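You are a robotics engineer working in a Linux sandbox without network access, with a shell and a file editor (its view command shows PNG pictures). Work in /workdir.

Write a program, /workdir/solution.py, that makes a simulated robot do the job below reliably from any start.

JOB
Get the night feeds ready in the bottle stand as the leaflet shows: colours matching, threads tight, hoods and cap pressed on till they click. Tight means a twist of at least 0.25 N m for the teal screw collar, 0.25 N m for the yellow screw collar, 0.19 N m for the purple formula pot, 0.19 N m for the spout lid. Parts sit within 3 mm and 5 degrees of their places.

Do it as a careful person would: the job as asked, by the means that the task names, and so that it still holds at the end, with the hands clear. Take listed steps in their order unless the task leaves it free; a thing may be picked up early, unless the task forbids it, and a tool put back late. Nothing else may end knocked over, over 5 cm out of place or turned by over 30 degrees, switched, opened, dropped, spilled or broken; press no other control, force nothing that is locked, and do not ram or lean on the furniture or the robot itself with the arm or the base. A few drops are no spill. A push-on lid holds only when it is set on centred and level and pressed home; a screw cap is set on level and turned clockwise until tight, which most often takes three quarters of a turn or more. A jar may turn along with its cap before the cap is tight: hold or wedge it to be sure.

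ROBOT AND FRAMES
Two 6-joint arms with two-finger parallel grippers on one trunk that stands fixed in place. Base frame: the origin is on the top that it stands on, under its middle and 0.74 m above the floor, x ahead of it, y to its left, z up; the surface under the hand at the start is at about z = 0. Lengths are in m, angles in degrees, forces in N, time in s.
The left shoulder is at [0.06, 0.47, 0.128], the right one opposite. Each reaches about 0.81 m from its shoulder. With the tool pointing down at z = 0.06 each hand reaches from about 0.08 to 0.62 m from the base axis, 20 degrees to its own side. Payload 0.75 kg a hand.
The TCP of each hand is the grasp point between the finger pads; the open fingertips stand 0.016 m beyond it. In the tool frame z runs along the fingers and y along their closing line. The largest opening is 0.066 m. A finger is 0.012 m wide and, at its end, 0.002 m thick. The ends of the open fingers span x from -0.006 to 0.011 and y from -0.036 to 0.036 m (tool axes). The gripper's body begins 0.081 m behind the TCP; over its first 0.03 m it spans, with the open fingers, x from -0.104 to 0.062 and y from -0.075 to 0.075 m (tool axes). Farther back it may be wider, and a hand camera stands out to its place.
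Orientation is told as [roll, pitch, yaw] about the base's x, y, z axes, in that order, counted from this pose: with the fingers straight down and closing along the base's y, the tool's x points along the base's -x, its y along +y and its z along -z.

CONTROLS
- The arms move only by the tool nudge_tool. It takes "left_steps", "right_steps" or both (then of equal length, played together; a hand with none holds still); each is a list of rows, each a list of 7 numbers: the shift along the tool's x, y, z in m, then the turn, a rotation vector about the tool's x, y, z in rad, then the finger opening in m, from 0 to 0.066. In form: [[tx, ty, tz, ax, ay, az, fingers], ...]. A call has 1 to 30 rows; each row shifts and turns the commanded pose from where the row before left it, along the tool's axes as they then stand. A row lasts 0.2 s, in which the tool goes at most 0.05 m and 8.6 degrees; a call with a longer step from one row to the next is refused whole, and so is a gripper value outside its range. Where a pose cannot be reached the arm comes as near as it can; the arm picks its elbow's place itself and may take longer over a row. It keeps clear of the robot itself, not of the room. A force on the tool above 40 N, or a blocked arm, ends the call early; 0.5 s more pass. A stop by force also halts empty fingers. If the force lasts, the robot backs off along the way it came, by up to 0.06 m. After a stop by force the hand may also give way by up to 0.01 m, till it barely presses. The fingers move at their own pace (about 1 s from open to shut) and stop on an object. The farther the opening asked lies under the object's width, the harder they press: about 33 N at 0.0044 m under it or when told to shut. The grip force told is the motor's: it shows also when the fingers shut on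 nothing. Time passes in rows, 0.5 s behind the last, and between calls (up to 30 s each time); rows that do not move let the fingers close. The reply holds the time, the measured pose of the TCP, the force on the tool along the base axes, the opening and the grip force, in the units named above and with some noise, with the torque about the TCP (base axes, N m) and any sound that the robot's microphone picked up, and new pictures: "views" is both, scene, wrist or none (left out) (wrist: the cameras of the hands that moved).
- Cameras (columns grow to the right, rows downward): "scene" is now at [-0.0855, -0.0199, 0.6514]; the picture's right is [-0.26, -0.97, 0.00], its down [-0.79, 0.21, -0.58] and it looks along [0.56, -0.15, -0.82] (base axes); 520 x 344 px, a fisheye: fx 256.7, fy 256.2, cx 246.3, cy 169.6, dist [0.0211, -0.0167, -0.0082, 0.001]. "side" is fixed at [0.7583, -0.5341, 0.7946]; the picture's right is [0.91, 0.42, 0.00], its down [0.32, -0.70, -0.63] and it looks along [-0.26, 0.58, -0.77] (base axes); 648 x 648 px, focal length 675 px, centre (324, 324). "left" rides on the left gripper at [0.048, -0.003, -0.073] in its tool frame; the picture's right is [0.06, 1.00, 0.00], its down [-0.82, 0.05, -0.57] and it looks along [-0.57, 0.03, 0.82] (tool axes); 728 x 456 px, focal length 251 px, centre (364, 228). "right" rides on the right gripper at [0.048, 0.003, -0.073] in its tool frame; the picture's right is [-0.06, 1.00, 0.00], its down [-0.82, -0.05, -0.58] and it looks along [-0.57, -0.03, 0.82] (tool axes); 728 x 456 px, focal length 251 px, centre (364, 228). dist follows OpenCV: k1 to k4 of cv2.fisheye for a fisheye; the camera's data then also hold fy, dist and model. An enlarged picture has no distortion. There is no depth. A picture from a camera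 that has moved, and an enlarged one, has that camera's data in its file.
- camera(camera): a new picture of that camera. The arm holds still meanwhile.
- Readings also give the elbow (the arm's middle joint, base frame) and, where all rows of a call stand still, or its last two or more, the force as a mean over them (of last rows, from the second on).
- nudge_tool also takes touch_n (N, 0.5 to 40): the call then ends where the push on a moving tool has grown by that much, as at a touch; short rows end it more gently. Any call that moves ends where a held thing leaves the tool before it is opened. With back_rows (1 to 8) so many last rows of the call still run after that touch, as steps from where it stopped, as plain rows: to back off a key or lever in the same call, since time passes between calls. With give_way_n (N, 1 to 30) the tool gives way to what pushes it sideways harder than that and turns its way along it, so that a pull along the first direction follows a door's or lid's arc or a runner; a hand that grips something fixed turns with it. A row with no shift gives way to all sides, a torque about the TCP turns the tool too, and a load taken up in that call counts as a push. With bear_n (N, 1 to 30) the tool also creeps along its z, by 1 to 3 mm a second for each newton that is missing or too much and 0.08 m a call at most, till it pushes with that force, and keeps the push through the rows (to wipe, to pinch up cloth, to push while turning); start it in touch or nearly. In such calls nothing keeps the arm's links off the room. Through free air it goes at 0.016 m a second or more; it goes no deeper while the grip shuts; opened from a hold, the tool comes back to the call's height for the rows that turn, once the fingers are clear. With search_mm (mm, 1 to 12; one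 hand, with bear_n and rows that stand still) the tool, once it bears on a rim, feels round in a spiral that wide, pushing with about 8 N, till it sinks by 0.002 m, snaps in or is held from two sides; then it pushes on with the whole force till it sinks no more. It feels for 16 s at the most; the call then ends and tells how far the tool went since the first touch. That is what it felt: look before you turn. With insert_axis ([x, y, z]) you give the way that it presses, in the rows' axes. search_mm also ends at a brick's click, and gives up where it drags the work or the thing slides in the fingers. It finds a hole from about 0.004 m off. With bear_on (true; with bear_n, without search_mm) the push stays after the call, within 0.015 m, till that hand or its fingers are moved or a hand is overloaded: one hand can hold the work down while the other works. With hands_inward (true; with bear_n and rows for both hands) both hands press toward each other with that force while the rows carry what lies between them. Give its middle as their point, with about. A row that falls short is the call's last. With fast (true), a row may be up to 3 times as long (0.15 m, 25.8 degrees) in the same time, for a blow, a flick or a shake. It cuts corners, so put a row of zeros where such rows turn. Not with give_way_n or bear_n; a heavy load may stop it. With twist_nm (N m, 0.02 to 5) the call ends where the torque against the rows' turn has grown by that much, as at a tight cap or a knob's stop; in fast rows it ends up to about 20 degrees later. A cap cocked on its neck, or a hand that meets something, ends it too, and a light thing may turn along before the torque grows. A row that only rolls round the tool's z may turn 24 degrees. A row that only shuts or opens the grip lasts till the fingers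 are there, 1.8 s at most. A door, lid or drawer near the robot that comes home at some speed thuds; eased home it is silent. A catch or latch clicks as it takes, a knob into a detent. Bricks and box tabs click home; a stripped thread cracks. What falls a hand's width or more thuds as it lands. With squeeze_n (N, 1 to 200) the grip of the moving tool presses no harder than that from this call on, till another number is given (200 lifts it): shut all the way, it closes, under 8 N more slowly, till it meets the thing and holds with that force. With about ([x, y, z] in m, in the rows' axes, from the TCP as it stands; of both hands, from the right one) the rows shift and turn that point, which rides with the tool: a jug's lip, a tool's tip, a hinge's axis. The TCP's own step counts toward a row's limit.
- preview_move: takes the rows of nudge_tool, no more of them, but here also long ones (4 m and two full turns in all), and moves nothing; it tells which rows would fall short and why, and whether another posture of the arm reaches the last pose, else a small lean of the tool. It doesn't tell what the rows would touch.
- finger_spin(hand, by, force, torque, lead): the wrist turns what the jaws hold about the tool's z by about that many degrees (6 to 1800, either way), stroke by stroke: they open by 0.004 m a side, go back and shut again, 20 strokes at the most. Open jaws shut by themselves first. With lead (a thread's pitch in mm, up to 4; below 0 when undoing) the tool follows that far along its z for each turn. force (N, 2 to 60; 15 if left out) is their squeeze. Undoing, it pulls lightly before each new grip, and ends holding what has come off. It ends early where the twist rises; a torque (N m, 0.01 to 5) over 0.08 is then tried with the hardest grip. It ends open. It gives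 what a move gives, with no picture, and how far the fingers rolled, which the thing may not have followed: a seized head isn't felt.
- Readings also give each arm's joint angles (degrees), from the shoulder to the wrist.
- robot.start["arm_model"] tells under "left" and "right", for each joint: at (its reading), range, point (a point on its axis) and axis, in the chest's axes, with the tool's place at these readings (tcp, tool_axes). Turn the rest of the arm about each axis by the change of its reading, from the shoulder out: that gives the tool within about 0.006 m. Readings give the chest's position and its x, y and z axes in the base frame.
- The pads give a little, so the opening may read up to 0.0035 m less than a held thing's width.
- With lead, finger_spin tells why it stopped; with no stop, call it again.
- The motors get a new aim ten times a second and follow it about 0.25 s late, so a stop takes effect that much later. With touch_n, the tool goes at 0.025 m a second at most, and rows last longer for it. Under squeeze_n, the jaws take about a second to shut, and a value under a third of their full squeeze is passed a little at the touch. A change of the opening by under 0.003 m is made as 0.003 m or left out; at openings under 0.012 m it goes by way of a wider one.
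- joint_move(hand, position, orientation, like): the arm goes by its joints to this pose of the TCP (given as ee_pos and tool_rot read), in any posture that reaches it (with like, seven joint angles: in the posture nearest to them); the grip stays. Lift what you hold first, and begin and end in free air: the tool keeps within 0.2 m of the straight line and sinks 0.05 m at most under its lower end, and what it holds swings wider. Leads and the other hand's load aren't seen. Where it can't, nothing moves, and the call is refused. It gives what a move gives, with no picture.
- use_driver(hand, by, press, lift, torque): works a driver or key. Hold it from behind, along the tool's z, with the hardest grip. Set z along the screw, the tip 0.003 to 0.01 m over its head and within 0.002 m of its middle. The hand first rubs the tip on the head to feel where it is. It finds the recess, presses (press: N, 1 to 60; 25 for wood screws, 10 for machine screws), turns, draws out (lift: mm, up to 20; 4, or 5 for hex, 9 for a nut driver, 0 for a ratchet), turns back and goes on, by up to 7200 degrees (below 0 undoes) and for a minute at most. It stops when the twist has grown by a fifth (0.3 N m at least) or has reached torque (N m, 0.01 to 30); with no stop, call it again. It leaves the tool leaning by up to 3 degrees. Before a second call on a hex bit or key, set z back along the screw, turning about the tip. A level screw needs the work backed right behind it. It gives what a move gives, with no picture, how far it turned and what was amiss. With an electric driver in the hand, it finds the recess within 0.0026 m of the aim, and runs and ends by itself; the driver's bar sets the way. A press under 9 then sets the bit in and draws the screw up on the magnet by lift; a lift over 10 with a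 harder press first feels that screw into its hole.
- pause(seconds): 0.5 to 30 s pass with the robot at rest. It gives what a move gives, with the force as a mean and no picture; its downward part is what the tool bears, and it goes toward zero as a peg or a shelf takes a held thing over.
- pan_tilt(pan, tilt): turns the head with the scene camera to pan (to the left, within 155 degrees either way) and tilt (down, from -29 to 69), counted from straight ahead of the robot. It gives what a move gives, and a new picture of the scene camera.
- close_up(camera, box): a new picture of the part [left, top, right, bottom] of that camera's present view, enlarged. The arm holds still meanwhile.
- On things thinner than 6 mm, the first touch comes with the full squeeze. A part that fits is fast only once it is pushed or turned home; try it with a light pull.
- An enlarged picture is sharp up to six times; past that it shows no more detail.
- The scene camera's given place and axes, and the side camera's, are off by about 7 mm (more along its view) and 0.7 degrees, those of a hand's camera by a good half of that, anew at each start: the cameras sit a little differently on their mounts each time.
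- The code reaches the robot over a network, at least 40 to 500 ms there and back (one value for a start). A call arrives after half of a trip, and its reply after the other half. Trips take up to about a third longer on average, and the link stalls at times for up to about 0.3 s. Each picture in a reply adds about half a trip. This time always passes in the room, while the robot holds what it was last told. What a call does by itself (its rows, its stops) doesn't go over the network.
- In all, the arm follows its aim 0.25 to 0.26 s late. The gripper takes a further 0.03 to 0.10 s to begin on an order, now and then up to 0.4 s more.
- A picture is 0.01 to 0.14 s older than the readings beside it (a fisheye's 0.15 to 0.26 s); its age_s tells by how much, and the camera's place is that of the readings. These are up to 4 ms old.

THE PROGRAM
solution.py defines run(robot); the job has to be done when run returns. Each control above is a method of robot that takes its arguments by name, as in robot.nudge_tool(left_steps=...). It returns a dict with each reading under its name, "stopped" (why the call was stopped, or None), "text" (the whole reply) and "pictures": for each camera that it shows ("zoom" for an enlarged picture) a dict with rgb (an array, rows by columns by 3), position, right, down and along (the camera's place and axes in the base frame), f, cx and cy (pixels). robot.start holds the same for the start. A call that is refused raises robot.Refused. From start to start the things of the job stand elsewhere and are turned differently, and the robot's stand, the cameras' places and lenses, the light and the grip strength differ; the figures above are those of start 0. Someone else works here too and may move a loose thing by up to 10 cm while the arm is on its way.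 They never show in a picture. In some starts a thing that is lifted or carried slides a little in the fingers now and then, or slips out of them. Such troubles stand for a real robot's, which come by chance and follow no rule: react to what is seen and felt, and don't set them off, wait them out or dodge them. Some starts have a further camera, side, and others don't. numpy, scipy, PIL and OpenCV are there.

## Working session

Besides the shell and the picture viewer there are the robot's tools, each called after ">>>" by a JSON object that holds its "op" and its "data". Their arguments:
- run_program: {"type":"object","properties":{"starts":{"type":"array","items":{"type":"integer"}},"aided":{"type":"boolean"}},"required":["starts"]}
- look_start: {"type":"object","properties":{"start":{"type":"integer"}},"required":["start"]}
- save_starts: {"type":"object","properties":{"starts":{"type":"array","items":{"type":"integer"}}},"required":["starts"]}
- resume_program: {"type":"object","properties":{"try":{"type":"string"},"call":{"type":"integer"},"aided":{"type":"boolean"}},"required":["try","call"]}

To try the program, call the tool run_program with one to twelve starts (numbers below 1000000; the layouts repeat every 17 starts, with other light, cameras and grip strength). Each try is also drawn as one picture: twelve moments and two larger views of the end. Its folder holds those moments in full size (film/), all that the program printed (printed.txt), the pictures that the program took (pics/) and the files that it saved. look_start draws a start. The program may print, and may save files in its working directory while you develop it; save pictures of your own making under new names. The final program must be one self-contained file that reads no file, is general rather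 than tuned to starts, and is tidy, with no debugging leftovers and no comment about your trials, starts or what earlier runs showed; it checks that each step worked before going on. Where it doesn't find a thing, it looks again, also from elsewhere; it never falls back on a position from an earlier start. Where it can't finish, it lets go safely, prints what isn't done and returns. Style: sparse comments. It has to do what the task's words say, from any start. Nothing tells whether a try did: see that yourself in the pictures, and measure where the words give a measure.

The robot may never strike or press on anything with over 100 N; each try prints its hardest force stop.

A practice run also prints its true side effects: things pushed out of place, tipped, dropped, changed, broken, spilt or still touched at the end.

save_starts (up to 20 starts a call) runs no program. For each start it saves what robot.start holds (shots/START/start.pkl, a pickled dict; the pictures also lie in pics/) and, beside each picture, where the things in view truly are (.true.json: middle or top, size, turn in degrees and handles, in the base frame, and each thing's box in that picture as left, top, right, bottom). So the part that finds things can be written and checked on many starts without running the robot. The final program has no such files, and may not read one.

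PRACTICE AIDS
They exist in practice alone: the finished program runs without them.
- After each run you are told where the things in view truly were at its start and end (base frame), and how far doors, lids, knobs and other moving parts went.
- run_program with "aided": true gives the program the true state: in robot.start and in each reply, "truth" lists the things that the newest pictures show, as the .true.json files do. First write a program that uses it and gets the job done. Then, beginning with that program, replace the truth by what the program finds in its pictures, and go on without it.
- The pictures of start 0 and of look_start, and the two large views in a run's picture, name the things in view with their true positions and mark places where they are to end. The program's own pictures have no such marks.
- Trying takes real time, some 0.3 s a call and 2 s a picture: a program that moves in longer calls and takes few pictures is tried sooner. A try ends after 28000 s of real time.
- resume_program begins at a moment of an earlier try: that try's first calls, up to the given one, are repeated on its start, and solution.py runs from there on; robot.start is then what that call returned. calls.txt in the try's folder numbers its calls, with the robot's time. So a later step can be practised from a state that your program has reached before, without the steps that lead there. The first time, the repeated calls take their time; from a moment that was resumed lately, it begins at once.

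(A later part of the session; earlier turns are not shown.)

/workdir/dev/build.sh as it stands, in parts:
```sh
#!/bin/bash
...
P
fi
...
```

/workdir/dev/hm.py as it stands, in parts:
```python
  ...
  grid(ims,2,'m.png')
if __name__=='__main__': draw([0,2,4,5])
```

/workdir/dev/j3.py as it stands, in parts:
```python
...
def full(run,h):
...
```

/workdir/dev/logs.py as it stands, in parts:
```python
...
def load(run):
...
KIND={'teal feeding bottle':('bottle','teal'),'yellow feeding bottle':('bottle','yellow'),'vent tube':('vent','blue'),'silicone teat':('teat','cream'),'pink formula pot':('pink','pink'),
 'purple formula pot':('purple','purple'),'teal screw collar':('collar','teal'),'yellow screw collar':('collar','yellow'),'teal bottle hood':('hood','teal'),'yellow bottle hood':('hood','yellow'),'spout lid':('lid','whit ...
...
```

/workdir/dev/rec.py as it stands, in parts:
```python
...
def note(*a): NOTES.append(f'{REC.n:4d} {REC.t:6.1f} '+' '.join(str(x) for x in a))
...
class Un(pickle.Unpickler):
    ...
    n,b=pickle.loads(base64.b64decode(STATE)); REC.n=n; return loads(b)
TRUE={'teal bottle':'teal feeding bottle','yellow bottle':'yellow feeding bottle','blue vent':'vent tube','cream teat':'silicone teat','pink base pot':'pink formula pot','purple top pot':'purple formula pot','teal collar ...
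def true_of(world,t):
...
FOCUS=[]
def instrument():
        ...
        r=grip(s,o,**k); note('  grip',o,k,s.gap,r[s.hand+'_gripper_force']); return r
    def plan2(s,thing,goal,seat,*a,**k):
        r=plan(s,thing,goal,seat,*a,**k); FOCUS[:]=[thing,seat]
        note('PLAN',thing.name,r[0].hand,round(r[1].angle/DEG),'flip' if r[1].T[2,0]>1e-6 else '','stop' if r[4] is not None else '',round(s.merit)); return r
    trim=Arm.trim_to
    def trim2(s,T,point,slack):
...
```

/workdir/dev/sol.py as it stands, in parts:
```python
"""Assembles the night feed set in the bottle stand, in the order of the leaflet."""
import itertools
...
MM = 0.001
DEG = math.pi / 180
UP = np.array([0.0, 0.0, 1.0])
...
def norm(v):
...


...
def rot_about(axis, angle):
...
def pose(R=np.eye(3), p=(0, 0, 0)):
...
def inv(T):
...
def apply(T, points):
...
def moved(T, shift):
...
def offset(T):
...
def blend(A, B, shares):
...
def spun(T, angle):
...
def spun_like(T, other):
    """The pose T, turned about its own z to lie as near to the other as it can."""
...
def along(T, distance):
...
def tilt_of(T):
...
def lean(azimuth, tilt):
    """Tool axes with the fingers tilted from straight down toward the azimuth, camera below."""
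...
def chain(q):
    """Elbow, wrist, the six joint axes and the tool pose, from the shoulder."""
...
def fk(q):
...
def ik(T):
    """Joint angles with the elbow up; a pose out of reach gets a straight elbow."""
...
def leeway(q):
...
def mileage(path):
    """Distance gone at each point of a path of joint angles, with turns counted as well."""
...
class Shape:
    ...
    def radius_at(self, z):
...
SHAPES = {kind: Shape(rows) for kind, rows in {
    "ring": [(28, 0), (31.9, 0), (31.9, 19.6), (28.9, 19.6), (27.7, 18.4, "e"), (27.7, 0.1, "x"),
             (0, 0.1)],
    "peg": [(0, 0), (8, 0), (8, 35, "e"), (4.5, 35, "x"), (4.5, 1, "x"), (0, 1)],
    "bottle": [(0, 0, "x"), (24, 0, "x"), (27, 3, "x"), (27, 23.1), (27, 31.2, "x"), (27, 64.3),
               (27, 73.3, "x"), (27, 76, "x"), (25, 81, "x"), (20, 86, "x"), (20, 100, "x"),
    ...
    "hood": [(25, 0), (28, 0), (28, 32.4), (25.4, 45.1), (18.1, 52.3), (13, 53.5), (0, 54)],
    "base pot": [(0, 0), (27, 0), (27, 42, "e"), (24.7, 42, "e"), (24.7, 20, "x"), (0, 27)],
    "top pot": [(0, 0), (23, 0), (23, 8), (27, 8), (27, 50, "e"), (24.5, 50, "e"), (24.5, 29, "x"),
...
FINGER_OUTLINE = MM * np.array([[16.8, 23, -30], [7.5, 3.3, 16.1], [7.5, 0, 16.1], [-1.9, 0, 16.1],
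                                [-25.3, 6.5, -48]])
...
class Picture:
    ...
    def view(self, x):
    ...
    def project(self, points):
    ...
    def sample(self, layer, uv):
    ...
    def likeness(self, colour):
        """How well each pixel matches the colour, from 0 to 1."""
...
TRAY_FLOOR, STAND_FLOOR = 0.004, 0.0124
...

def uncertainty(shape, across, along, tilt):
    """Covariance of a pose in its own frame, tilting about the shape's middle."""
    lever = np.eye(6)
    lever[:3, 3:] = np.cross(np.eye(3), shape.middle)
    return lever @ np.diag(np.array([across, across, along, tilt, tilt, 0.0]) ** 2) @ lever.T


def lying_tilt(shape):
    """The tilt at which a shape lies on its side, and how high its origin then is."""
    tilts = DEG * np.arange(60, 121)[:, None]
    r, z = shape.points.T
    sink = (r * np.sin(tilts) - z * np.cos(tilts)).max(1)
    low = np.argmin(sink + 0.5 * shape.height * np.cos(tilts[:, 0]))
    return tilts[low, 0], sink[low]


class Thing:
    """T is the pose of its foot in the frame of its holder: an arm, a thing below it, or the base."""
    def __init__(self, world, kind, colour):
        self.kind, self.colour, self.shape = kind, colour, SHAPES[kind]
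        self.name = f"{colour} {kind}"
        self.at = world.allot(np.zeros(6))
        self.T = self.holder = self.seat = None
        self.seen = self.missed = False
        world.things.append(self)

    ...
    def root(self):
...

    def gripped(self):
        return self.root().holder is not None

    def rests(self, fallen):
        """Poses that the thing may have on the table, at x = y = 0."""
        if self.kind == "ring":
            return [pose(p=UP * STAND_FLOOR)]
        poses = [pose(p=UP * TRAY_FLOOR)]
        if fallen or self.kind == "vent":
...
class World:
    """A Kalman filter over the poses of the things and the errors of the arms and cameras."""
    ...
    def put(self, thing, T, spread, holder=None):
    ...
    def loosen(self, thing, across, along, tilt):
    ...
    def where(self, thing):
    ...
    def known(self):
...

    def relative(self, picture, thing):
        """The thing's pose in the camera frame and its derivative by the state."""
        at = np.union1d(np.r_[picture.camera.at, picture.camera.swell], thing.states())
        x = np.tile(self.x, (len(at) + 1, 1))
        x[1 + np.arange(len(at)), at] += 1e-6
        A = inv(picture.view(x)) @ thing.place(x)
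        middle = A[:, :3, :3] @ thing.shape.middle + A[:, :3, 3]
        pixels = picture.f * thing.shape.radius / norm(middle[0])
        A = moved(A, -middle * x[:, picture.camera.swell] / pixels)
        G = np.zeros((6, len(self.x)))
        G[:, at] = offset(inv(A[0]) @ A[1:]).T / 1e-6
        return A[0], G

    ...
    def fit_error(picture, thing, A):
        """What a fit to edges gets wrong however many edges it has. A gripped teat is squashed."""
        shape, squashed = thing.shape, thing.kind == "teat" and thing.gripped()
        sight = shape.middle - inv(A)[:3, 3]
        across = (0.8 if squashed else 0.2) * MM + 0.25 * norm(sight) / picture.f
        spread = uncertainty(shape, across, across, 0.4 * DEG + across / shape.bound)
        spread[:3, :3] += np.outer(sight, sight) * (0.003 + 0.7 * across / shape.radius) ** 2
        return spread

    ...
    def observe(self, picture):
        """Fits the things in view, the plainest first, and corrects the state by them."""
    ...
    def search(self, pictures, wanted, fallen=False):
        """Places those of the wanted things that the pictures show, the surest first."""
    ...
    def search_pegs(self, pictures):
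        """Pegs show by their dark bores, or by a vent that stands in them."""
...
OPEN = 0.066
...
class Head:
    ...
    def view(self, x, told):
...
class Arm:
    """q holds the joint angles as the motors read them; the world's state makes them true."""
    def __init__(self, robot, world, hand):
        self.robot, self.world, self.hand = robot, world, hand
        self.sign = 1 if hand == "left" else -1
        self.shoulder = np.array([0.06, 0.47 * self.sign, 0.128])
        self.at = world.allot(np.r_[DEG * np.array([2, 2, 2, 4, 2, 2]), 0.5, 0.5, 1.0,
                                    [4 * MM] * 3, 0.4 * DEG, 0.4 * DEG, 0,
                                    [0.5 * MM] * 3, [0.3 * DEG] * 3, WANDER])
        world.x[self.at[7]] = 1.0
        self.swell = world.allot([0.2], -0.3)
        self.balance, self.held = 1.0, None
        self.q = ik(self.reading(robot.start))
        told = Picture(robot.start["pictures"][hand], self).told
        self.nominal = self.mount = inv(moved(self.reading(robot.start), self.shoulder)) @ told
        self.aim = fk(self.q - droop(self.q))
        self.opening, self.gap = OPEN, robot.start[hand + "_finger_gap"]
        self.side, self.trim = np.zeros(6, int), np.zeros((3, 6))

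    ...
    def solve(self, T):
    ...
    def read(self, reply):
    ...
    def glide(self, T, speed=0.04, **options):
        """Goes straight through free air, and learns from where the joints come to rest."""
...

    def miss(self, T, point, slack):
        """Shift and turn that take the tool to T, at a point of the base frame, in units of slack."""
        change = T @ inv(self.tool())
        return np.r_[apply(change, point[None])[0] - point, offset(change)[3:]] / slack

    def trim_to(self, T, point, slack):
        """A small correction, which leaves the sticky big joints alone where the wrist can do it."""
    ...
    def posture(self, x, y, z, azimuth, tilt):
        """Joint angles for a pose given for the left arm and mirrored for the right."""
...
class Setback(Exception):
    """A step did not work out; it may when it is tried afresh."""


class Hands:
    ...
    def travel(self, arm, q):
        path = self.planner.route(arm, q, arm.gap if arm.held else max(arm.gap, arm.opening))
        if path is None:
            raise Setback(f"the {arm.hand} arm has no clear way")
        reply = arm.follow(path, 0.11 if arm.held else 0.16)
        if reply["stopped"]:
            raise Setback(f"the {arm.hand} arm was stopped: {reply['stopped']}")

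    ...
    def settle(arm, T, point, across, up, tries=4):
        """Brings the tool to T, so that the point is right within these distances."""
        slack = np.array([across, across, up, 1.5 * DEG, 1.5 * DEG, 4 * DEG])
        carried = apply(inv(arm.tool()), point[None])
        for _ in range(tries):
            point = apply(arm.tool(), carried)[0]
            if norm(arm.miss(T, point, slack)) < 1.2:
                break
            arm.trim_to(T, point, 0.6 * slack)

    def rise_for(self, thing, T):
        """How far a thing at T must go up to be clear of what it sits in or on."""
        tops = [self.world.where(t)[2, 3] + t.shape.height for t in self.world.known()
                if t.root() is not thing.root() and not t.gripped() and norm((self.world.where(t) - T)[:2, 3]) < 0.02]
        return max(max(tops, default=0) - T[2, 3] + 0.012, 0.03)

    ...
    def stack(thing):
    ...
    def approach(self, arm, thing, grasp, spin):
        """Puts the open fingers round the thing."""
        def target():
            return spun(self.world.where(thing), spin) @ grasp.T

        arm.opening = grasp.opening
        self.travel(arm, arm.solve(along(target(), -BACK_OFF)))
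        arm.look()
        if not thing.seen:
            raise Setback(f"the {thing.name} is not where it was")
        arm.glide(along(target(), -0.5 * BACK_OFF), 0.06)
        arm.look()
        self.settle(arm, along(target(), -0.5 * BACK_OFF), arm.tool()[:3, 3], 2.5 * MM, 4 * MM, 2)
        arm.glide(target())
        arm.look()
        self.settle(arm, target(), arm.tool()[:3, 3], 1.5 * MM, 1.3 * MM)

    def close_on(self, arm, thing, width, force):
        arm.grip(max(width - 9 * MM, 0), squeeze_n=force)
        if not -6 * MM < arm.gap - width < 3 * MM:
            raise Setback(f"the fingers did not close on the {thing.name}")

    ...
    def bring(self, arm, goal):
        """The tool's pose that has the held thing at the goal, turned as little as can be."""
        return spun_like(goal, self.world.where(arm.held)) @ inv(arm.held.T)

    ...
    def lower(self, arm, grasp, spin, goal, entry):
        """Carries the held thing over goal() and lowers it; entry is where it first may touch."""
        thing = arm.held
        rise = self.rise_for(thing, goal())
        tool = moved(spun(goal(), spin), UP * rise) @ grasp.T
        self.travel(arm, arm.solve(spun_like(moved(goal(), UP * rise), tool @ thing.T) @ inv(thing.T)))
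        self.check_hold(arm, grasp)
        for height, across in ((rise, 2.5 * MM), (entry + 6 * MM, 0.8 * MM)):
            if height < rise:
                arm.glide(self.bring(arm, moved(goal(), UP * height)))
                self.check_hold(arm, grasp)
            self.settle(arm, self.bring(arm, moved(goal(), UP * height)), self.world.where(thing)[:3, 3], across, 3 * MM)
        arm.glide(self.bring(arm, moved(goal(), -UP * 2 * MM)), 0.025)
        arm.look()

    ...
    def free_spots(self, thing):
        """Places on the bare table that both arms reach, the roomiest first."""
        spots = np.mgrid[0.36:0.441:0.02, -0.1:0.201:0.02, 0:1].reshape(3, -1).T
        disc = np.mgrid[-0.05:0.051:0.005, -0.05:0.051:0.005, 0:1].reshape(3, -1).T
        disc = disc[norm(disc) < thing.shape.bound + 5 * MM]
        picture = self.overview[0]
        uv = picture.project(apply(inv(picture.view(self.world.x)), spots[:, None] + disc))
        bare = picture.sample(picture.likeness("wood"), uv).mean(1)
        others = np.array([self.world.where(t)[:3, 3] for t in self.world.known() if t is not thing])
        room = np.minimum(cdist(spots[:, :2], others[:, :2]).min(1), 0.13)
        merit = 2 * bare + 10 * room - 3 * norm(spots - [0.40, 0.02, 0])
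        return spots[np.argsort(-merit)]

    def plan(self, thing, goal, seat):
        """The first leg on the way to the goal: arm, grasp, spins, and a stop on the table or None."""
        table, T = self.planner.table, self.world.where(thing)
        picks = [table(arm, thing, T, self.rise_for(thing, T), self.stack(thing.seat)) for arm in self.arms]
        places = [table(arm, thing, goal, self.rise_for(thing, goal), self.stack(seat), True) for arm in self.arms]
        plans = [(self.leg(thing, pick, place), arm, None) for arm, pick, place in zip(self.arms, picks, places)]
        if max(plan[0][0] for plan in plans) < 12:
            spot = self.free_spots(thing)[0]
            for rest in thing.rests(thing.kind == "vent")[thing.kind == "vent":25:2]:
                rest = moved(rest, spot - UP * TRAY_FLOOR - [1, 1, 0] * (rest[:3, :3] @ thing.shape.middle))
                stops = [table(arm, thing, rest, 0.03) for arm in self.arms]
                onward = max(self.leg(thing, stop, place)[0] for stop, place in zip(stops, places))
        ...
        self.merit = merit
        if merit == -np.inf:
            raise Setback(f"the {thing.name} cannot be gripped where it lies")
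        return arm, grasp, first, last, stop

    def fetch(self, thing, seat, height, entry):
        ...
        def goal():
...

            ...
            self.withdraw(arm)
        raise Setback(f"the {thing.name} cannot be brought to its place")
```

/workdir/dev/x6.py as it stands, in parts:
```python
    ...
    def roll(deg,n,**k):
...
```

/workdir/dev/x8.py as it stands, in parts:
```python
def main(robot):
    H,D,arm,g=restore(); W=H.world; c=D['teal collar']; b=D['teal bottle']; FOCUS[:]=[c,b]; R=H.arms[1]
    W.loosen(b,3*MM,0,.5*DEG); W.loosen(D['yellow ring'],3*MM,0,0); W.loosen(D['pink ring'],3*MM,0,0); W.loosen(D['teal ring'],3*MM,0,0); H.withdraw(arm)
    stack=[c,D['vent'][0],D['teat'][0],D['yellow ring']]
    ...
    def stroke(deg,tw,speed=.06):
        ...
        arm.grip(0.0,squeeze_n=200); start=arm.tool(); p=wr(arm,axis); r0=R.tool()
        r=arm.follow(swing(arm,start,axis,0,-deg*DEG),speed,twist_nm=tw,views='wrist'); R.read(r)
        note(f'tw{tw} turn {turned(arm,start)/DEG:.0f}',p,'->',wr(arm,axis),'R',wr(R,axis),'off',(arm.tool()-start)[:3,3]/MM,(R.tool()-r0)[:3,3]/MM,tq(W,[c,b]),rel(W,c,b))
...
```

```bash
cd /workdir
python - <<'E'
p='src/d_world.py'; s=open(p).read()
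a=s.index('def uncertainty'); b=s.index('def lying_tilt')
s=s[:a]+'''def uncertainty(pivot, across, along, tilt):
    """Covariance of a pose in its own frame, tilting about the pivot."""
    lever = np.eye(6)
    lever[:3, 3:] = np.cross(np.eye(3), pivot)
    return lever @ np.diag(np.array([across, across, along, tilt, tilt, 0.0]) ** 2) @ lever.T


'''+s[b:]
import re
s=re.sub(r'uncertainty\((\w+\.)?shape,',lambda m:f'uncertainty({m.group(1) or ""}shape.middle,',s)
s=s.replace('''        self.seen = self.missed = False
''','''        self.seen = self.missed = self.fast = False
''')
s=s.replace('''    def gripped(self):
        return self.root().holder is not None
''','''    def gripped(self):
        return self.root().holder is not None

    def pivot(self):
        """Where it tilts: between the fingers, or else about its middle."""
        in_hand = self.holder and self.root() is self
        return UP * apply(inv(self.T), FINGER_OUTLINE[1:2])[0] if in_hand else self.shape.middle
''')
s=s.replace('''uncertainty(thing.shape.middle, across, along, tilt)

    def fade''','''uncertainty(thing.pivot(), across, along, tilt)

    def fade''')
s=s.replace('''    def relative(self, picture, thing):''','''    def tower(self, thing):
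        """The thing and all that sits on it, with their poses in its frame."""
        return [(thing, np.eye(4))] + [(top, part.T @ T) for part in self.known() if part.holder is thing
                                       for top, T in self.tower(part)]

    def column(self, T):
        return [thing for thing in self.known() if norm((self.where(thing) - T)[:2, 3]) < 0.02]

    def relative(self, picture, thing):''')
s=s.replace('thing.kind == "teat" and thing.gripped()','thing.kind == "teat" and thing.gripped() and thing.root() is thing')
s=s.replace('loose = uncertainty(thing.shape.middle, slack * MM,','loose = uncertainty(thing.pivot(), slack * MM,')
open(p,'w').write(s)

p='src/e_arm.py'; s=open(p).read()
s=s.replace('''    def miss(self, T, point, slack):''','''    def arc(self, T, point, start, end, sink=0.0):
        """Joint angles for the pose T as it swings about the upright through the point."""
        shares = np.linspace(0, 1, 2 + int(abs(end - start) / (3 * DEG)))[1:]
        turns = pose(rot_about(2, start + shares * (end - start)), point - UP * sink * shares[:, None])
        return self.solve(turns @ moved(T, -point))

    def miss(self, T, point, slack):''')
s=s.replace("self.balance, self.held = 1.0, None","self.balance, self.held, self.grasp = 1.0, None, None")
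s=s.rstrip()+'\n'
open(p,'w').write(s)
E
cat > src/f_plan.py <<'E'


# ---------------------------------------------------------------- planning

FINGERTIP = MM * np.array([2.5, 0, 16])
BACK_OFF = 0.06
SPIN_STEP = 7.5 * DEG
SPINS = np.arange(48) * SPIN_STEP

# For each kind: how low the fingertips reach on it (mm), its width there (mm), and the least and
# greatest angle between the fingers and its axis.
HOLDS = {
    "bottle": [(89, 40, 0, 80), (58, 54, 20, 80), (36, 54, 50, 130)],
    "vent": [(72.5, 23, 0, 80), (40, 7.6, 50, 130)],
    "teat": [(4.5, 30.8, 0, 75), (2, 30.8, 80, 120)],
    "collar": [(3, 55.4, 0, 70), (1, 55.4, 80, 180)],
    "hood": [(18, 56, 0, 70), (14, 56, 80, 180)],
    "base pot": [(22, 54, 0, 70)],
    "top pot": [(34, 54, 0, 70), (18, 54, 50, 70)],
    "lid": [(9.5, 54, 0, 70), (31.5, 20.8, 0, 50), (8, 54, 80, 180)],
    "cap": [(5, 28, 0, 70), (3, 28, 80, 180)],
}


class Grasp:
    """T is the tool's pose in the frame of the thing."""

    def __init__(self, low, width, angle, flipped):
        self.width, self.angle = width, angle
        self.opening = min(width + 20 * MM, OPEN)
        R, s = lean(0, angle) @ rot_about(2, math.pi * flipped), math.sin(angle)
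        self.T = pose(R, np.array([8 * MM * s, 0, low + 4.7 * MM * s]) - R @ FINGERTIP)
        self.merit = -abs(angle / DEG - 35) / 15 - 2 * flipped - (width > 0.05)


def hand_spheres(gap):
    """Centres and radii in the tool frame."""
    d = np.array([1.5, 5, 10, 17, 26, 38, 52, 68, 85])
    r = np.minimum(1 + 0.21 * d, 11.5)
    half = np.minimum(5 + 0.35 * d, 29) - r
    rows = [np.c_[2.5 + k * half, side * (gap / MM / 2 + 0.11 * np.minimum(d, 60) + r), 16 - d, r]
            for side in (-1, 1) for k in (-1, 0, 1)]
    rows += [[x, y, -92, 16] for x in (-8, 8) for y in range(-62, 63, 31)]
    rows += [[x, y, z, 17] for x, z in ((-91, -100), (-72, -112)) for y in (-9, 9)]
    rows += [[53, 0, -82, 13], [32, 0, -92, 12], [-45, 0, -120, 22],
             [-7, 0, -122, 33], [0, 0, -160, 34], [0, 0, -200, 38]]
    return MM * np.vstack(rows)


class Planner:
    def __init__(self, world, arms):
        self.world, self.arms = world, arms

    def grasps(self, thing):
        """Holds on the thing or on what is screwed to it, where nothing wider is in the way."""
        tower, found = self.world.tower(thing), []
        for part, T in tower:
            if part is thing or part.fast and part.kind in ("collar", "top pot", "lid"):
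                for low, width, least, most in HOLDS[part.kind]:
                    low, width = low * MM + T[2, 3], width * MM
                    if all(2 * other.shape.radius_at(low + up * MM - U[2, 3]) < width + MM
                           for other, U in tower if other is not part for up in range(0, 26, 2)):
                        angles = [a for a in range(least, most + 1, 5) if a <= 80 or a % 10 == 0]
                        found += [Grasp(low, width, a * DEG, flipped) for a in angles for flipped in (0, 1)]
        return found

    def spheres(self, arm, q, gap, laden=False):
        hand = hand_spheres(gap)
        for part, T in self.world.tower(arm.held) if laden else []:
            skin = apply(arm.held.T @ T, part.shape.skin)
            hand = np.vstack([hand, np.c_[skin, np.zeros(len(skin))]])
        elbow, wrist, _, _ = chain(q)
        links = arm.shoulder + np.stack([0.6 * elbow, elbow] + [elbow + s * (wrist - elbow) for s in
                                                               (0.2, 0.4, 0.55, 0.7, 0.85)], 1)
        radii = np.r_[hand[:, 3], MM * np.array([45, 60, 50, 40, 36, 36, 36])]
        return np.concatenate([apply(arm.tool(q), hand[:, :3]), links], 1), radii

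    def clearance(self, arm, q, gap, but=(), close=(), laden=False, alone=False):
        """For each row of q the distance from everything, up to 4 cm. Things named close may be
        grazed. Room is left for the leaflet on its easel and for clutter beyond the trays."""
        centres, radii = self.spheres(arm, q, gap, laden)
        x, y, z = np.moveaxis(centres, -1, 0)
        things = [(thing, self.world.where(thing)) for thing in self.world.known()]
        middle = np.mean([T[1, 3] for thing, T in things if thing.kind == "ring"] or [0.0])
        leaflet = np.max([0.89 * (x - 0.293 - 0.11 * np.abs(y) + 0.51 * z), z - 0.27,
                          np.abs(y - 0.025) - 0.285], 0)
        clutter = np.maximum(z - 0.065, 0.47 - np.abs(y - middle))
        floor = z - np.where(radii < 4 * MM, TRAY_FLOOR - 4 * MM, 6 * MM)
        room = np.minimum(np.min([leaflet, clutter, floor], 0) - radii, 0.04)
        for thing, T in things:
            if thing not in but and thing.root().holder is not arm:
                points = apply(inv(T), centres)
                near = norm(points - thing.shape.middle) < thing.shape.bound + radii + 0.04
                distance = thing.shape.distance(points[near]) - radii[np.nonzero(near)[1]]
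                room[near] = np.minimum(room[near], distance + 8 * MM * (thing in close))
        room = room.min(1)
        for other in [] if alone else self.arms:
            if other is not arm:
                room = np.minimum(room, self.apart((centres, radii), other, other.q, other.gap) - 5 * MM)
        return room

    def apart(self, spheres, arm, q, gap):
        """For each pose of the spheres their distance from an arm."""
        (centres, radii), (theirs, sizes) = spheres, self.spheres(arm, q[None], gap)
        distance = np.full(centres.shape[:2], 0.1)
        near = norm(centres - theirs[0].mean(0)) < 0.45
        distance[near] = (cdist(centres[near], theirs[0]) - sizes).min(1) - radii[np.nonzero(near)[1]]
        return distance.min(1)

    def table(self, arm, thing, T, grasps, rise):
        """How good each grasp is at each spin, for the thing at T and raised; -inf where unfit."""
        tower, close = [part for part, _ in self.world.tower(thing)], self.world.column(T)
        merit = np.full((len(grasps), len(SPINS)), -np.inf)
        for row, grasp in zip(merit, grasps):
            tools = spun(T, SPINS) @ grasp.T
            q = arm.solve(np.stack([tools, along(tools, -BACK_OFF / 2), along(tools, -BACK_OFF)]
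                                   + [moved(tools, UP * rise * share) for share in (0.5, 1) if rise]))
            slack = leeway(q).min(0)
            fit = np.nonzero((slack > 0) & (np.abs(q - q[0]).max((0, 2)) < 60 * DEG))[0]
            if len(fit):
                room = self.clearance(arm, q[:, fit].reshape(-1, 6), grasp.opening, tower, close, alone=True)
                room = room.reshape(len(q), -1).min(0) / MM
                ease = (np.minimum(slack[fit] / DEG, 16) / 3 - np.abs(q[0, fit, 3:]).sum(1) / (90 * DEG)
                        - 8 * np.abs(tools[fit, 2, 1]))
                row[fit] = np.where(room > 1, 4 * np.log(np.clip(room, 1, 14)) + ease, -np.inf)
        return merit

    def pairing(self, jar, jar_pose, cap, cap_pose):
        """The best way for one hand to hold the jar while the other swings the cap round: a merit,
        arm, grasp and spin for either hand, and the angle of the swing."""
        holds = [Grasp(low * MM, width * MM, angle * DEG, 0) for low, width, _, _ in HOLDS[jar.kind]
                 if width == 54 and low < jar.shape.height / MM - 18 for angle in (50, 60, 70, 80)]
        low, width, _, _ = HOLDS[cap.kind][0]
        turns = [Grasp(low * MM, width * MM, angle * DEG, 0) for angle in range(20, 51, 5)]
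        best = (-np.inf, None, None, 0)
        for holder, turner in (self.arms, self.arms[::-1]):
            holding, turning = self.table(holder, jar, jar_pose, holds, 0), self.table(turner, cap, cap_pose, turns, 0)
            hands = [self.spheres(turner, turner.solve(spun(cap_pose, SPINS[row > 0]) @ grasp.T), OPEN)
                     for grasp, row in zip(turns, turning)]
            for i, j in zip(*np.unravel_index(np.argsort(-holding, None)[:24], holding.shape)):
                if holding[i, j] < 5:
                    break
                q = holder.solve(spun(jar_pose, SPINS[j]) @ holds[i].T)
                for grasp, row, hand in zip(turns, turning.copy(), hands):
                    row[row > 0] = np.minimum(row[row > 0], self.apart(hand, holder, q, OPEN) / MM - 6)
                    worst = row
                    for steps in range(1, 17):
                        worst = np.minimum(worst, np.roll(row, steps))
                        merit = min(worst.max(), 12) + 0.5 * holding[i, j] + 6 * math.log(steps) + grasp.merit
                        if worst.max() > 4 and steps > 3 and merit > best[0]:
                            best = (merit, (holder, holds[i], SPINS[j]), (turner, grasp, SPINS[worst.argmax()]),
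                                    steps * SPIN_STEP)
        return best

    def stretch(self, a, b, level):
        """Joint angles from a to b; with level, the tool takes the shortest turn."""
        shares = np.linspace(0, 1, 2 + int(mileage(np.array([a, b]))[-1] / 0.015))
        if not level:
            return a + shares[:, None] * (b - a)
        A, B = [pose(rot_about(2, -q[0])) @ fk(q) for q in (a, b)]
        return ik(pose(rot_about(2, a[0] + shares * (b[0] - a[0]))) @ blend(A, B, shares))

    def route(self, arm, goal, gap):
        """A clear path to these joint angles, or None. Pots and loose towers stay upright on it."""
        thing, ends = arm.held, np.array([arm.q, goal])
        laden = thing is not None
        upright = laden and ("pot" in thing.kind or len(self.world.tower(thing)) > 1)
        most_tilt = tilt_of(arm.tool(ends) @ thing.T).max() + 10 * DEG if upright else None
        end_room = self.clearance(arm, ends, gap, laden=laden)
        end_slack = min(leeway(ends).min(), 0) - 6 * DEG

        def clear(a, b):
            for level in (True, False):
                path = self.stretch(a, b, level)
                tools = arm.tool(path)
                far = norm(tools[:, None, :3, 3] - arm.tool(ends)[:, :3, 3])
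                needed = np.minimum((np.minimum(end_room, 0.02) - 2 * MM + 0.15 * far).min(1), 0.022)
                spills = upright and tilt_of(tools @ thing.T).max() > most_tilt
                if (not spills and leeway(path).min() > end_slack and np.abs(np.diff(path, axis=0)).max() < 14 * DEG
                        and np.all(self.clearance(arm, path, gap, laden=laden) > needed)):
                    return path
            return None

        def detours(q):
            T, inward = fk(q), -np.array([math.cos(q[0]), math.sin(q[0]), 0])
            shifts = [UP * up + inward * back for up in (0.03, 0.06, 0.1, 0.15, 0.2) for back in (0, 0.05, 0.11)]
            shifts += [-back * T[:3, 2] + UP * up for back in (0.04, 0.09) for up in (0, 0.05)]
            turned = [pose(rot_about(2, turn) @ T[:3, :3], T[:3, 3]) for turn in (0, -0.6, 0.6)]
            return [q] + [v for v in ik(np.array([moved(V, s) for V in turned for s in shifts])) if leeway(v) > 0]

        firsts, lasts, parts = detours(arm.q), detours(goal), {}
        pairs = [(mileage(np.array([arm.q, a, b, goal]))[-1], i, j)
                 for i, a in enumerate(firsts) for j, b in enumerate(lasts)]
        tried = 0
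        for _, i, j in sorted(pairs):
            for key, a, b in ((("first", i), arm.q, firsts[i]), (("last", j), lasts[j], goal)):
                if key not in parts:
                    parts[key] = clear(a, b)
            if parts["first", i] is not None and parts["last", j] is not None:
                middle, tried = clear(firsts[i], lasts[j]), tried + 1
                if middle is not None:
                    return np.vstack([parts["first", i], middle, parts["last", j]])
                if tried > 600:
                    break
        return None
E
cat > src/g_hands.py <<'E'


# ---------------------------------------------------------------- handling

SQUEEZE = {"teat": 3, "vent": 15}
HARDEST = 200

# Height of a part's foot over that of its seat (mm): where it may first touch, where it comes to
# rest, and where it is when screwed or pressed home.
SEATS = {
    "bottle": (19.6, 0, 0), "vent": (38, 31.5, 31.5), "teat": (81, 71, 71), "collar": (105, 94, 88),
    "hood": (19, 14, 11.4), "base pot": (19.6, 0, 0), "top pot": (42, 39, 34), "lid": (50, 47, 42),
    "cap": (38, 33, 30),
}
PITCH = 3 * MM


class Setback(Exception):
    """A step did not work out; it may when it is tried afresh."""


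class Hands:
    def __init__(self, robot, world):
        self.world, self.head = world, Head(robot, world)
        self.arms = [Arm(robot, world, hand) for hand in ("left", "right")]
        self.planner = Planner(world, self.arms)
        self.overview = []

    def other(self, arm):
        return self.arms[arm is self.arms[0]]

    @staticmethod
    def home(arm):
        return arm.posture(0.36, 0.55, 0.28, 15, 10)

    def travel(self, arm, q):
        path = self.planner.route(arm, q, arm.gap if arm.held else max(arm.gap, arm.opening))
        if path is None:
            raise Setback(f"the {arm.hand} arm has no clear way")
        reply = arm.follow(path, 0.11 if arm.held else 0.16)
        if reply["stopped"]:
            raise Setback(f"the {arm.hand} arm was stopped: {reply['stopped']}")

    def park(self, arm):
        if np.abs(arm.q - self.home(arm)).max() > 5 * DEG:
            self.travel(arm, self.home(arm))

    def survey(self):
        self.overview = self.head.survey()
        world = self.world
        for picture in self.overview:
            world.observe(picture)
        world.search(self.overview, [t for t in world.things if t.T is None and t.kind != "peg"])
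        world.search_pegs(self.overview)
        for picture in self.overview:
            world.observe(picture)

    @staticmethod
    def settle(arm, T, point, across, up, tries=4):
        """Brings the tool to T, so that the point is right within these distances."""
        slack = np.array([across, across, up, 1.5 * DEG, 1.5 * DEG, 4 * DEG])
        carried = apply(inv(arm.tool()), point[None])
        for _ in range(tries):
            point = apply(arm.tool(), carried)[0]
            if norm(arm.miss(T, point, slack)) < 1.2:
                break
            arm.trim_to(T, point, 0.6 * slack)

    def rise_for(self, thing, T):
        """How far a thing at T must go up to be clear of what it sits in or on."""
        tower = [part for part, _ in self.world.tower(thing)]
        tops = [self.world.where(t)[2, 3] + t.shape.height for t in self.world.column(T) if t not in tower]
        return max(max(tops, default=0) - T[2, 3] + 0.012, 0.03)

    def approach(self, arm, thing, grasp, spin):
        """Puts the open fingers round the thing."""
        def target():
            return spun(self.world.where(thing), spin) @ grasp.T

        arm.opening, arm.grasp = grasp.opening, grasp
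        self.travel(arm, arm.solve(along(target(), -BACK_OFF)))
        arm.look()
        if not any(part.seen for part in self.world.things if part.root() is thing.root()):
            raise Setback(f"the {thing.name} is not where it was")
        arm.glide(along(target(), -0.5 * BACK_OFF), 0.06)
        arm.look()
        self.settle(arm, along(target(), -0.5 * BACK_OFF), arm.tool()[:3, 3], 2.5 * MM, 4 * MM, 2)
        arm.glide(target())
        arm.look()
        self.settle(arm, target(), arm.tool()[:3, 3], 1.5 * MM, 1.3 * MM)

    def close_on(self, arm, thing, force):
        width = arm.grasp.width
        arm.grip(0.0 if force == HARDEST else max(width - 9 * MM, 0), squeeze_n=force)
        if not -6 * MM < arm.gap - width < 3 * MM:
            raise Setback(f"the fingers did not close on the {thing.name}")

    def take(self, arm, thing, force):
        self.close_on(arm, thing, force)
        T = inv(arm.tool()) @ self.world.where(thing)
        between = T[:3, 3] + T[:3, 2] * ((FINGERTIP - T[:3, 3]) @ T[:3, 2])
        self.world.put(thing, moved(T, between * [0, -1, 0]), 0, arm)
        self.world.loosen(thing, 0.5 * MM, 0.5 * MM, 1.5 * DEG)
        arm.held = thing

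    def pick(self, arm, thing, grasp, spin):
        rise = self.rise_for(thing, self.world.where(thing))
        self.approach(arm, thing, grasp, spin)
        self.take(arm, thing, SQUEEZE.get(thing.kind, 25))
        thing.seat = None
        arm.glide(moved(arm.tool(), UP * rise), 0.05)
        self.check_hold(arm)

    def check_hold(self, arm):
        self.world.loosen(arm.held, 0.3 * MM, 0.3 * MM, 0.7 * DEG)
        arm.look()
        if arm.gap < max(arm.grasp.width - 7 * MM, 0.5 * arm.grasp.width):
            raise Setback(f"the {arm.held.name} slipped out")

    def bring(self, arm, goal):
        """The tool's pose that has the held thing at the goal, turned as little as can be."""
        return spun_like(goal, self.world.where(arm.held)) @ inv(arm.held.T)

    def let_go(self, arm):
        thing = arm.held
        T = self.world.where(thing)
        arm.grip(arm.grasp.opening)
        self.world.put(thing, T, uncertainty(thing.shape.middle, 1.5 * MM, 1.5 * MM, 2 * DEG))
        arm.held = None

    def withdraw(self, arm, thing):
        """Backs off with the open fingers clear of the thing, which a touch would drag along."""
        arm.look()
        T = inv(arm.tool()) @ self.world.where(thing)
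        between = T[:3, 3] + T[:3, 2] * ((FINGERTIP - T[:3, 3]) @ T[:3, 2])
        centred = arm.tool() @ pose(p=np.clip(between * [0, 1, 0], -6 * MM, 6 * MM))
        self.settle(arm, centred, arm.tool()[:3, 3], (arm.gap - arm.grasp.width) / 5, 5 * MM, 2)
        arm.glide(along(centred, -BACK_OFF), 0.06)
        arm.look()

    def lower(self, arm, spin, goal, entry):
        """Carries the held thing over goal() and lowers it; entry is where it first may touch."""
        thing = arm.held
        rise = self.rise_for(thing, goal())
        tool = moved(spun(goal(), spin), UP * rise) @ arm.grasp.T
        self.travel(arm, arm.solve(spun_like(moved(goal(), UP * rise), tool @ thing.T) @ inv(thing.T)))
        self.check_hold(arm)
        for height, across in ((rise, 2.5 * MM), (entry + 6 * MM, 0.8 * MM)):
            if height < rise:
                arm.glide(self.bring(arm, moved(goal(), UP * height)))
                self.check_hold(arm)
            self.settle(arm, self.bring(arm, moved(goal(), UP * height)), self.world.where(thing)[:3, 3], across, 3 * MM)
        arm.glide(self.bring(arm, moved(goal(), -UP * 2 * MM)), 0.025)
        self.check_hold(arm)

    def free_spots(self, thing):
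        """Places on the bare table that both arms reach, the roomiest first."""
        spots = np.mgrid[0.36:0.441:0.02, -0.1:0.201:0.02, 0:1].reshape(3, -1).T
        disc = np.mgrid[-0.05:0.051:0.005, -0.05:0.051:0.005, 0:1].reshape(3, -1).T
        disc = disc[norm(disc) < (thing.shape.bound if thing.kind == "vent" else thing.shape.radius) + 8 * MM]
        picture = self.overview[0]
        uv = picture.project(apply(inv(picture.view(self.world.x)), spots[:, None] + disc))
        bare = picture.sample(picture.likeness("wood"), uv).mean(1)
        others = np.array([self.world.where(t)[:3, 3] for t in self.world.known() if t.root() is not thing])
        room = np.minimum(cdist(spots[:, :2], others[:, :2]).min(1), 0.13)
        merit = 2 * bare + 10 * room - 5 * norm(spots - [0.39, 0.01, 0])
        return spots[np.argsort(-merit)]

    def plan(self, thing, goal):
        """The first leg on the way to the goal: merit, arm, grasp, spins, and a stop or None."""
        grasps, T = self.planner.grasps(thing), self.world.where(thing)

        def tables(T):
            return [self.planner.table(arm, thing, T, grasps, self.rise_for(thing, T)) for arm in self.arms]

        def legs(firsts, lasts):
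            for arm, first, last in zip(self.arms, firsts, lasts):
                merit = np.minimum(first.max(1), last.max(1)) + 0.3 * (first.max(1) + last.max(1))
                merit += [grasp.merit for grasp in grasps]
                i = merit.argmax()
                yield merit[i], arm, grasps[i], SPINS[first[i].argmax()], SPINS[last[i].argmax()]

        picks, places = tables(T), tables(goal)
        plans = [leg + (None,) for leg in legs(picks, places)]
        if max(plan[0] for plan in plans) < 11:
            spot = self.free_spots(thing)[0]
            for rest in thing.rests(False)[thing.kind == "vent"::2]:
                rest = moved(rest, spot - UP * TRAY_FLOOR - [1, 1, 0] * (rest[:3, :3] @ thing.shape.middle))
                stops = tables(rest)
                onward = max(leg[0] for leg in legs(stops, places))
                plans += [(0.8 * min(leg[0], onward) + 0.1 * (leg[0] + onward) - 4,) + leg[1:] + (rest,)
                          for leg in legs(picks, stops)]
        return max(plans, key=lambda plan: plan[0])

    def carry(self, thing, goal, entry=0.0):
        """Takes the thing to goal(), by way of the table if need be."""
        for _ in range(4):
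            merit, arm, grasp, first, last, stop = self.plan(thing, goal())
            if merit == -np.inf:
                raise Setback(f"the {thing.name} cannot be gripped where it lies")
            self.park(self.other(arm))
            self.pick(arm, thing, grasp, first)
            self.lower(arm, last, *((goal, entry) if stop is None else (lambda: stop, 0.0)))
            self.let_go(arm)
            self.withdraw(arm, thing)
            if stop is None:
                return
        raise Setback(f"the {thing.name} cannot be brought to its place")

    def seat(self, thing, seat):
        """Sets the thing on its seat and checks that it sits there."""
        touch, rest, _ = MM * np.array(SEATS[thing.kind])
        self.carry(thing, lambda: along(self.world.where(seat), rest), touch - rest)
        T = inv(self.world.where(seat)) @ self.world.where(thing)
        self.sitting = T
        if norm(T[:2, 3]) > 3.5 * MM or abs(T[2, 3] - rest) > 4 * MM or tilt_of(T) > 6 * DEG:
            raise Setback(f"the {thing.name} does not sit on the {seat.name}")
        thing.seat = seat
        if seat.kind != "ring":
            spread = uncertainty(np.zeros(3), 0.4 * MM, 0.5 * MM, 0.3 * DEG)
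            self.world.put(thing, pose(p=T[:3, 3]), spread, seat)

    def bench(self, jar, cap):
        """A place on the table where one hand can hold the jar while the other turns the cap."""
        def merit(spot):
            return self.planner.pairing(jar, pose(p=spot), cap, pose(p=spot + UP * MM * SEATS[cap.kind][1]))[0]

        return pose(p=max(self.free_spots(jar)[:6], key=merit))

    def screw(self, cap, jar, twist):
        """One hand holds the jar; the other turns the cap, stroke by stroke, till the twist is met."""
        world = self.world
        merit, holding, turning, swing = self.planner.pairing(jar, world.where(jar), cap, world.where(cap))
        if holding is None:
            raise Setback(f"there is no room to turn the {cap.name}")
        (holder, *hold), (arm, grasp, spin) = holding, turning
        self.park(arm)
        self.approach(holder, jar, *hold)
        self.take(holder, jar, HARDEST)
        holder.look()
        self.approach(arm, cap, grasp, spin)
        total, stops = 0.0, 0
        while stops < 2 and total < 1200 * DEG:
            self.close_on(arm, cap, HARDEST)
            start, axis = arm.tool(), world.where(cap)[:3, 3]
            reply = arm.follow(arm.arc(start, axis, 0, -swing, PITCH * swing / math.tau), 0.08,
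                               wrench=np.r_[-4 * UP, 0, 0, 0], twist_nm=twist)
            holder.read(reply)
            turned = -offset(arm.tool() @ inv(start))[5]
            total, stops = total + turned, stops + 1 if reply["stopped"] else 0
            arm.follow([arm.q], 0.03)
            arm.grip(OPEN)
            cap.T = pose(p=UP * max(cap.T[2, 3] - PITCH * turned / math.tau, MM * SEATS[cap.kind][2]))
            world.loosen(cap, 0, 0.3 * MM, 0)
            holder.read(arm.follow(arm.arc(spun(world.where(cap), spin) @ grasp.T, axis, -turned, 0), 0.12))
            arm.look()
            self.settle(arm, spun(world.where(cap), spin) @ grasp.T, arm.tool()[:3, 3], 1.8 * MM, 1.6 * MM, 3)
        self.withdraw(arm, cap)
        self.let_go(holder)
        self.withdraw(holder, jar)
        cap.fast = stops == 2
E
python - <<'E'
p='/workdir/dev/rec.py'; s=open(p).read()
s=s.replace('''    def plan2(s,thing,goal,seat,*a,**k):
        r=plan(s,thing,goal,seat,*a,**k); FOCUS[:]=[thing,seat]
        note('PLAN',thing.name,r[0].hand,round(r[1].angle/DEG),'flip' if r[1].T[2,0]>1e-6 else '','stop' if r[4] is not None else '',round(s.merit)); return r
''','''    def plan2(s,thing,goal,*a,**k):
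        r=plan(s,thing,goal,*a,**k); FOCUS[:]=[thing]+[t for t in s.world.column(goal) if t is not thing][-1:]
        note('PLAN',thing.name,r[1].hand,round(r[2].angle/DEG),f'w{r[2].width/MM:.0f}','flip' if r[2].T[2,0]>1e-6 else '','stop' if r[5] is not None else '',np.round(r[0])); return r
    screw,follow,seat=Hands.screw,Arm.follow,Hands.seat
    def screw2(s,cap,jar,*a,**k):
        FOCUS[:]=[cap,jar]; r=s.planner.pairing(jar,s.world.where(jar),cap,s.world.where(cap))
        note('SCREW',cap.name,np.round(r[0]),[(x[0].hand,round(x[1].angle/DEG),round(x[2]/DEG)) for x in r[1:3] if x],round(r[3]/DEG)); return screw(s,cap,jar,*a,**k)
    def follow2(s,*a,**k):
        T=s.tool(); r=follow(s,*a,**k)
        if 'twist_nm' in k or k.get('wrench') is not None:
            note('  stroke',round(offset(s.tool()@inv(T))[5]/DEG),'off',(s.tool()-T)[:3,3]/MM,'f',np.array(r.get(s.hand+'_mean force',r[s.hand+'_ft_force'])),r['left_wrist_torque'],r['right_wrist_torque'],s.gap)
        return r
    def seat2(s,thing,*a,**k):
        try: return seat(s,thing,*a,**k)
        finally:
            if hasattr(s,'sitting'): note('SITS',thing.name,s.sitting[:3,3]/MM,round(tilt_of(s.sitting)/DEG,1))
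    Hands.screw,Arm.follow,Hands.seat=screw2,follow2,seat2
''')
open(p,'w').write(s)
E
cat > dev/dry.py <<'E'
import sys,json,time,pickle
from sol import *
from logs import KIND
class FakeRobot:
    def __init__(s): s.start=pickle.load(open('/workdir/shots/0/start.pkl','rb'))
T=[0]
def dry_arm():
    def follow(s,path,speed,rest=2,**k):
        path=np.vstack([s.q,path]); s.q=path[-1]; T[0]+=mileage(path)[-1]/speed+1; 
        if leeway(path).min()<-6*DEG: print('   LIMIT',(path[leeway(path).argmin()]/DEG).round())
        if not s.held: s.gap=s.opening
        return {'stopped':'twist' if 'twist_nm' in k else None}
    def look(s):
        for t in s.world.things: t.seen=True
    Arm.follow=follow; Arm.look=look; Arm.read=lambda s,r:r
    def grip(s,o,**k): s.opening=s.gap=o
    Arm.grip=grip
    def close_on(s,arm,thing,force): arm.gap=arm.grasp.width; arm.opening=0
    Hands.close_on=close_on
    def spots(s,thing):
        spots=np.mgrid[0.36:0.441:0.02,-0.1:0.201:0.02,0:1].reshape(3,-1).T
        others=np.array([s.world.where(t)[:3,3] for t in s.world.known() if t.root() is not thing])
        room=np.minimum(cdist(spots[:,:2],others[:,:2]).min(1),0.13)
        return spots[np.argsort(-(10*room-5*norm(spots-[.39,.01,0])))]
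    Hands.free_spots=spots
def setup(n):
    world=World(); H=Hands(FakeRobot(),world); tr=json.load(open(f'/workdir/shots/{n}/pics/000_scene.true.json'))['things']; D={}
    for a in H.arms: a.q=H.home(a)
    def add(k,c,T): t=Thing(world,k,c); world.put(t,T,np.zeros((6,6))); D.setdefault(k,[]).append(t); D[c+' '+k]=t
    for t in tr:
        c=np.array(t['centre'])
        if t['name']=='bottle stand':
            a=np.radians(t['yaw']); u=np.array([np.cos(a),np.sin(a),0])
            for k,col in ((-1,'teal'),(0,'pink'),(1,'yellow')): add('ring',col,pose(p=(c+k*.085*u)*[1,1,0]+UP*STAND_FLOOR))
        elif t['name'] in KIND:
            k,col=KIND[t['name']]; k={'pink':'base pot','purple':'top pot'}.get(k,k)
            R=np.eye(3) if t['tilt']<5 else rot_about(2,DIRS.get((n,len(D.get(k,[]))),t['yaw'])*DEG)@rot_about(1,t['tilt']*DEG)
            add(k,col,pose(R,c-R@SHAPES[k].middle))
    return world,H,D
DIRS={}
def steps(H,D):
    B=[D['teal bottle'],D['yellow bottle']]; P=D['pink base pot']
    def bench(j,c): T=H.bench(j,c); print((T[:2,3]*100).round(),end=''); H.carry(j,lambda:T)
    S=[(H.seat,b,D[b.colour+' ring']) for b in B]+[(H.seat,v,b) for v,b in zip(D['vent'],B)]+[(H.seat,t,v) for t,v in zip(D['teat'],D['vent'])]
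    for b in B: c=D[b.colour+' collar']; S+=[(bench,b,c),(H.seat,c,b),(H.screw,c,b,.3),(H.seat,b,D[b.colour+' ring'])]
    S+=[(H.seat,D[b.colour+' hood'],D[b.colour+' collar']) for b in B]
    U=D['purple top pot']; L=D['white lid']
    return S+[(bench,P,U),(H.seat,U,P),(H.screw,U,P,.3),(H.seat,L,U),(H.screw,L,P,.3),(H.seat,P,D['pink ring']),(H.seat,D['orange cap'],L)]
if __name__=='__main__':
    dry_arm(); plan=Hands.plan; screw=Hands.screw
    def p(s,thing,goal):
        t=time.time(); r=plan(s,thing,goal); print(f"{thing.name.split()[-1]}:{r[1].hand[0]}{r[2].angle/DEG:.0f}w{r[2].width/MM:.0f}{'F' if r[2].T[2,0]>1e-6 else ''}{'S' if r[5] is not None else ''}({r[0]:.0f}{f' {time.time()-t:.0f}s' if time.time()-t>4 else ''})",end=' ',flush=True); return r
    def sc(s,cap,jar,tw):
        r=s.planner.pairing(jar,s.world.where(jar),cap,s.world.where(cap)); print('[',*[f'{x[0].hand[0]}{x[1].angle/DEG:.0f}' for x in r[1:3] if x],round(r[3]/DEG),f'({r[0]:.0f})]',end=' '); screw(s,cap,jar,tw)
    Hands.plan=p; Hands.screw=sc
    for n in map(int,sys.argv[1:]):
        world,H,D=setup(n); T[0]=0; print('\n==',n); t0=time.time()
        for f,*a in steps(H,D):
            try: f(*a)
            except Setback as x:
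                print('\n  !!',x)
                for arm in H.arms:
                    if arm.held: world.put(arm.held,world.where(arm.held),0)
                    arm.held=None; arm.q=H.home(arm)
                if f==H.seat:
                    h=SEATS[a[0].kind][1]*MM; a[0].seat=a[1]
                    if a[1].kind=='ring': world.put(a[0],world.where(a[1]),0)
                    else: world.put(a[0],pose(p=UP*h),0,a[1])
                if f==H.screw: a[0].fast=True
        print('time',round(T[0]),round(time.time()-t0))
E
dev/build.sh final; cd dev; (python dry.py 15 > d1.txt 2>&1 &) ; python dry.py 0; sleep 5; cat d1.txt
```

```text
1523 solution.py

== 0
bottle:r30w40(24) bottle:r30w40S(20) bottle:l35w40(25) vent:r35w23(24) vent:r110w8S(9 7s) vent:l35w23(22) teat:r25w31(21) teat:r25w31S(13) teat:l25w31(15) [38.  4.]bottle:r35w54(22) collar:l25w55(20) [ r70 l35 112 (32)] bottle:r35w55(24) [38. -2.]bottle:l35w54(24) collar:l30w55(20) [ l60 r35 90 (32)] bottle:l35w54(24) hood:l45w56(13) 
  !! the left arm has no clear way
hood:l35w56(22) [36.  0.]pot:r30w54(23) pot:l25w54(23) [ r60 l30 90 (27)] lid:l30w21(24) [ r60 l35 90 (32)] pot:l40w21(20) cap:l30w28(20) 
  !! the left arm has no clear way
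time 630 65

== 15
bottle:r35w40(23) bottle:r30w40S(20) bottle:l35w40(25) vent:r40w23(23) vent:r75w23S(8 7s) vent:l60w23F(10 7s) teat:r35w31(20) 
  !! the right arm has no clear way
teat:r30w31S(14) teat:l30w31(16) [38. -2.]bottle:r35w54(22) collar:l35w55(20) [ l60 r35 90 (32)] 
  !! the left arm has no clear way
bottle:r35w55(22) [38. -2.]bottle:l35w54(24) collar:l30w55(20) [ l60 r35 90 (32)] bottle:l35w54(24) hood:l45w56(17) 
  !! the left arm has no clear way
hood:l35w56(22) [38.  0.]pot:r30w54(22) pot:l25w54(22) [ r60 l35 90 (27)] lid:l30w21(24) [ r60 l35 90 (32)] pot:l45w21(21) cap:l30w28(20) time 579 70
```

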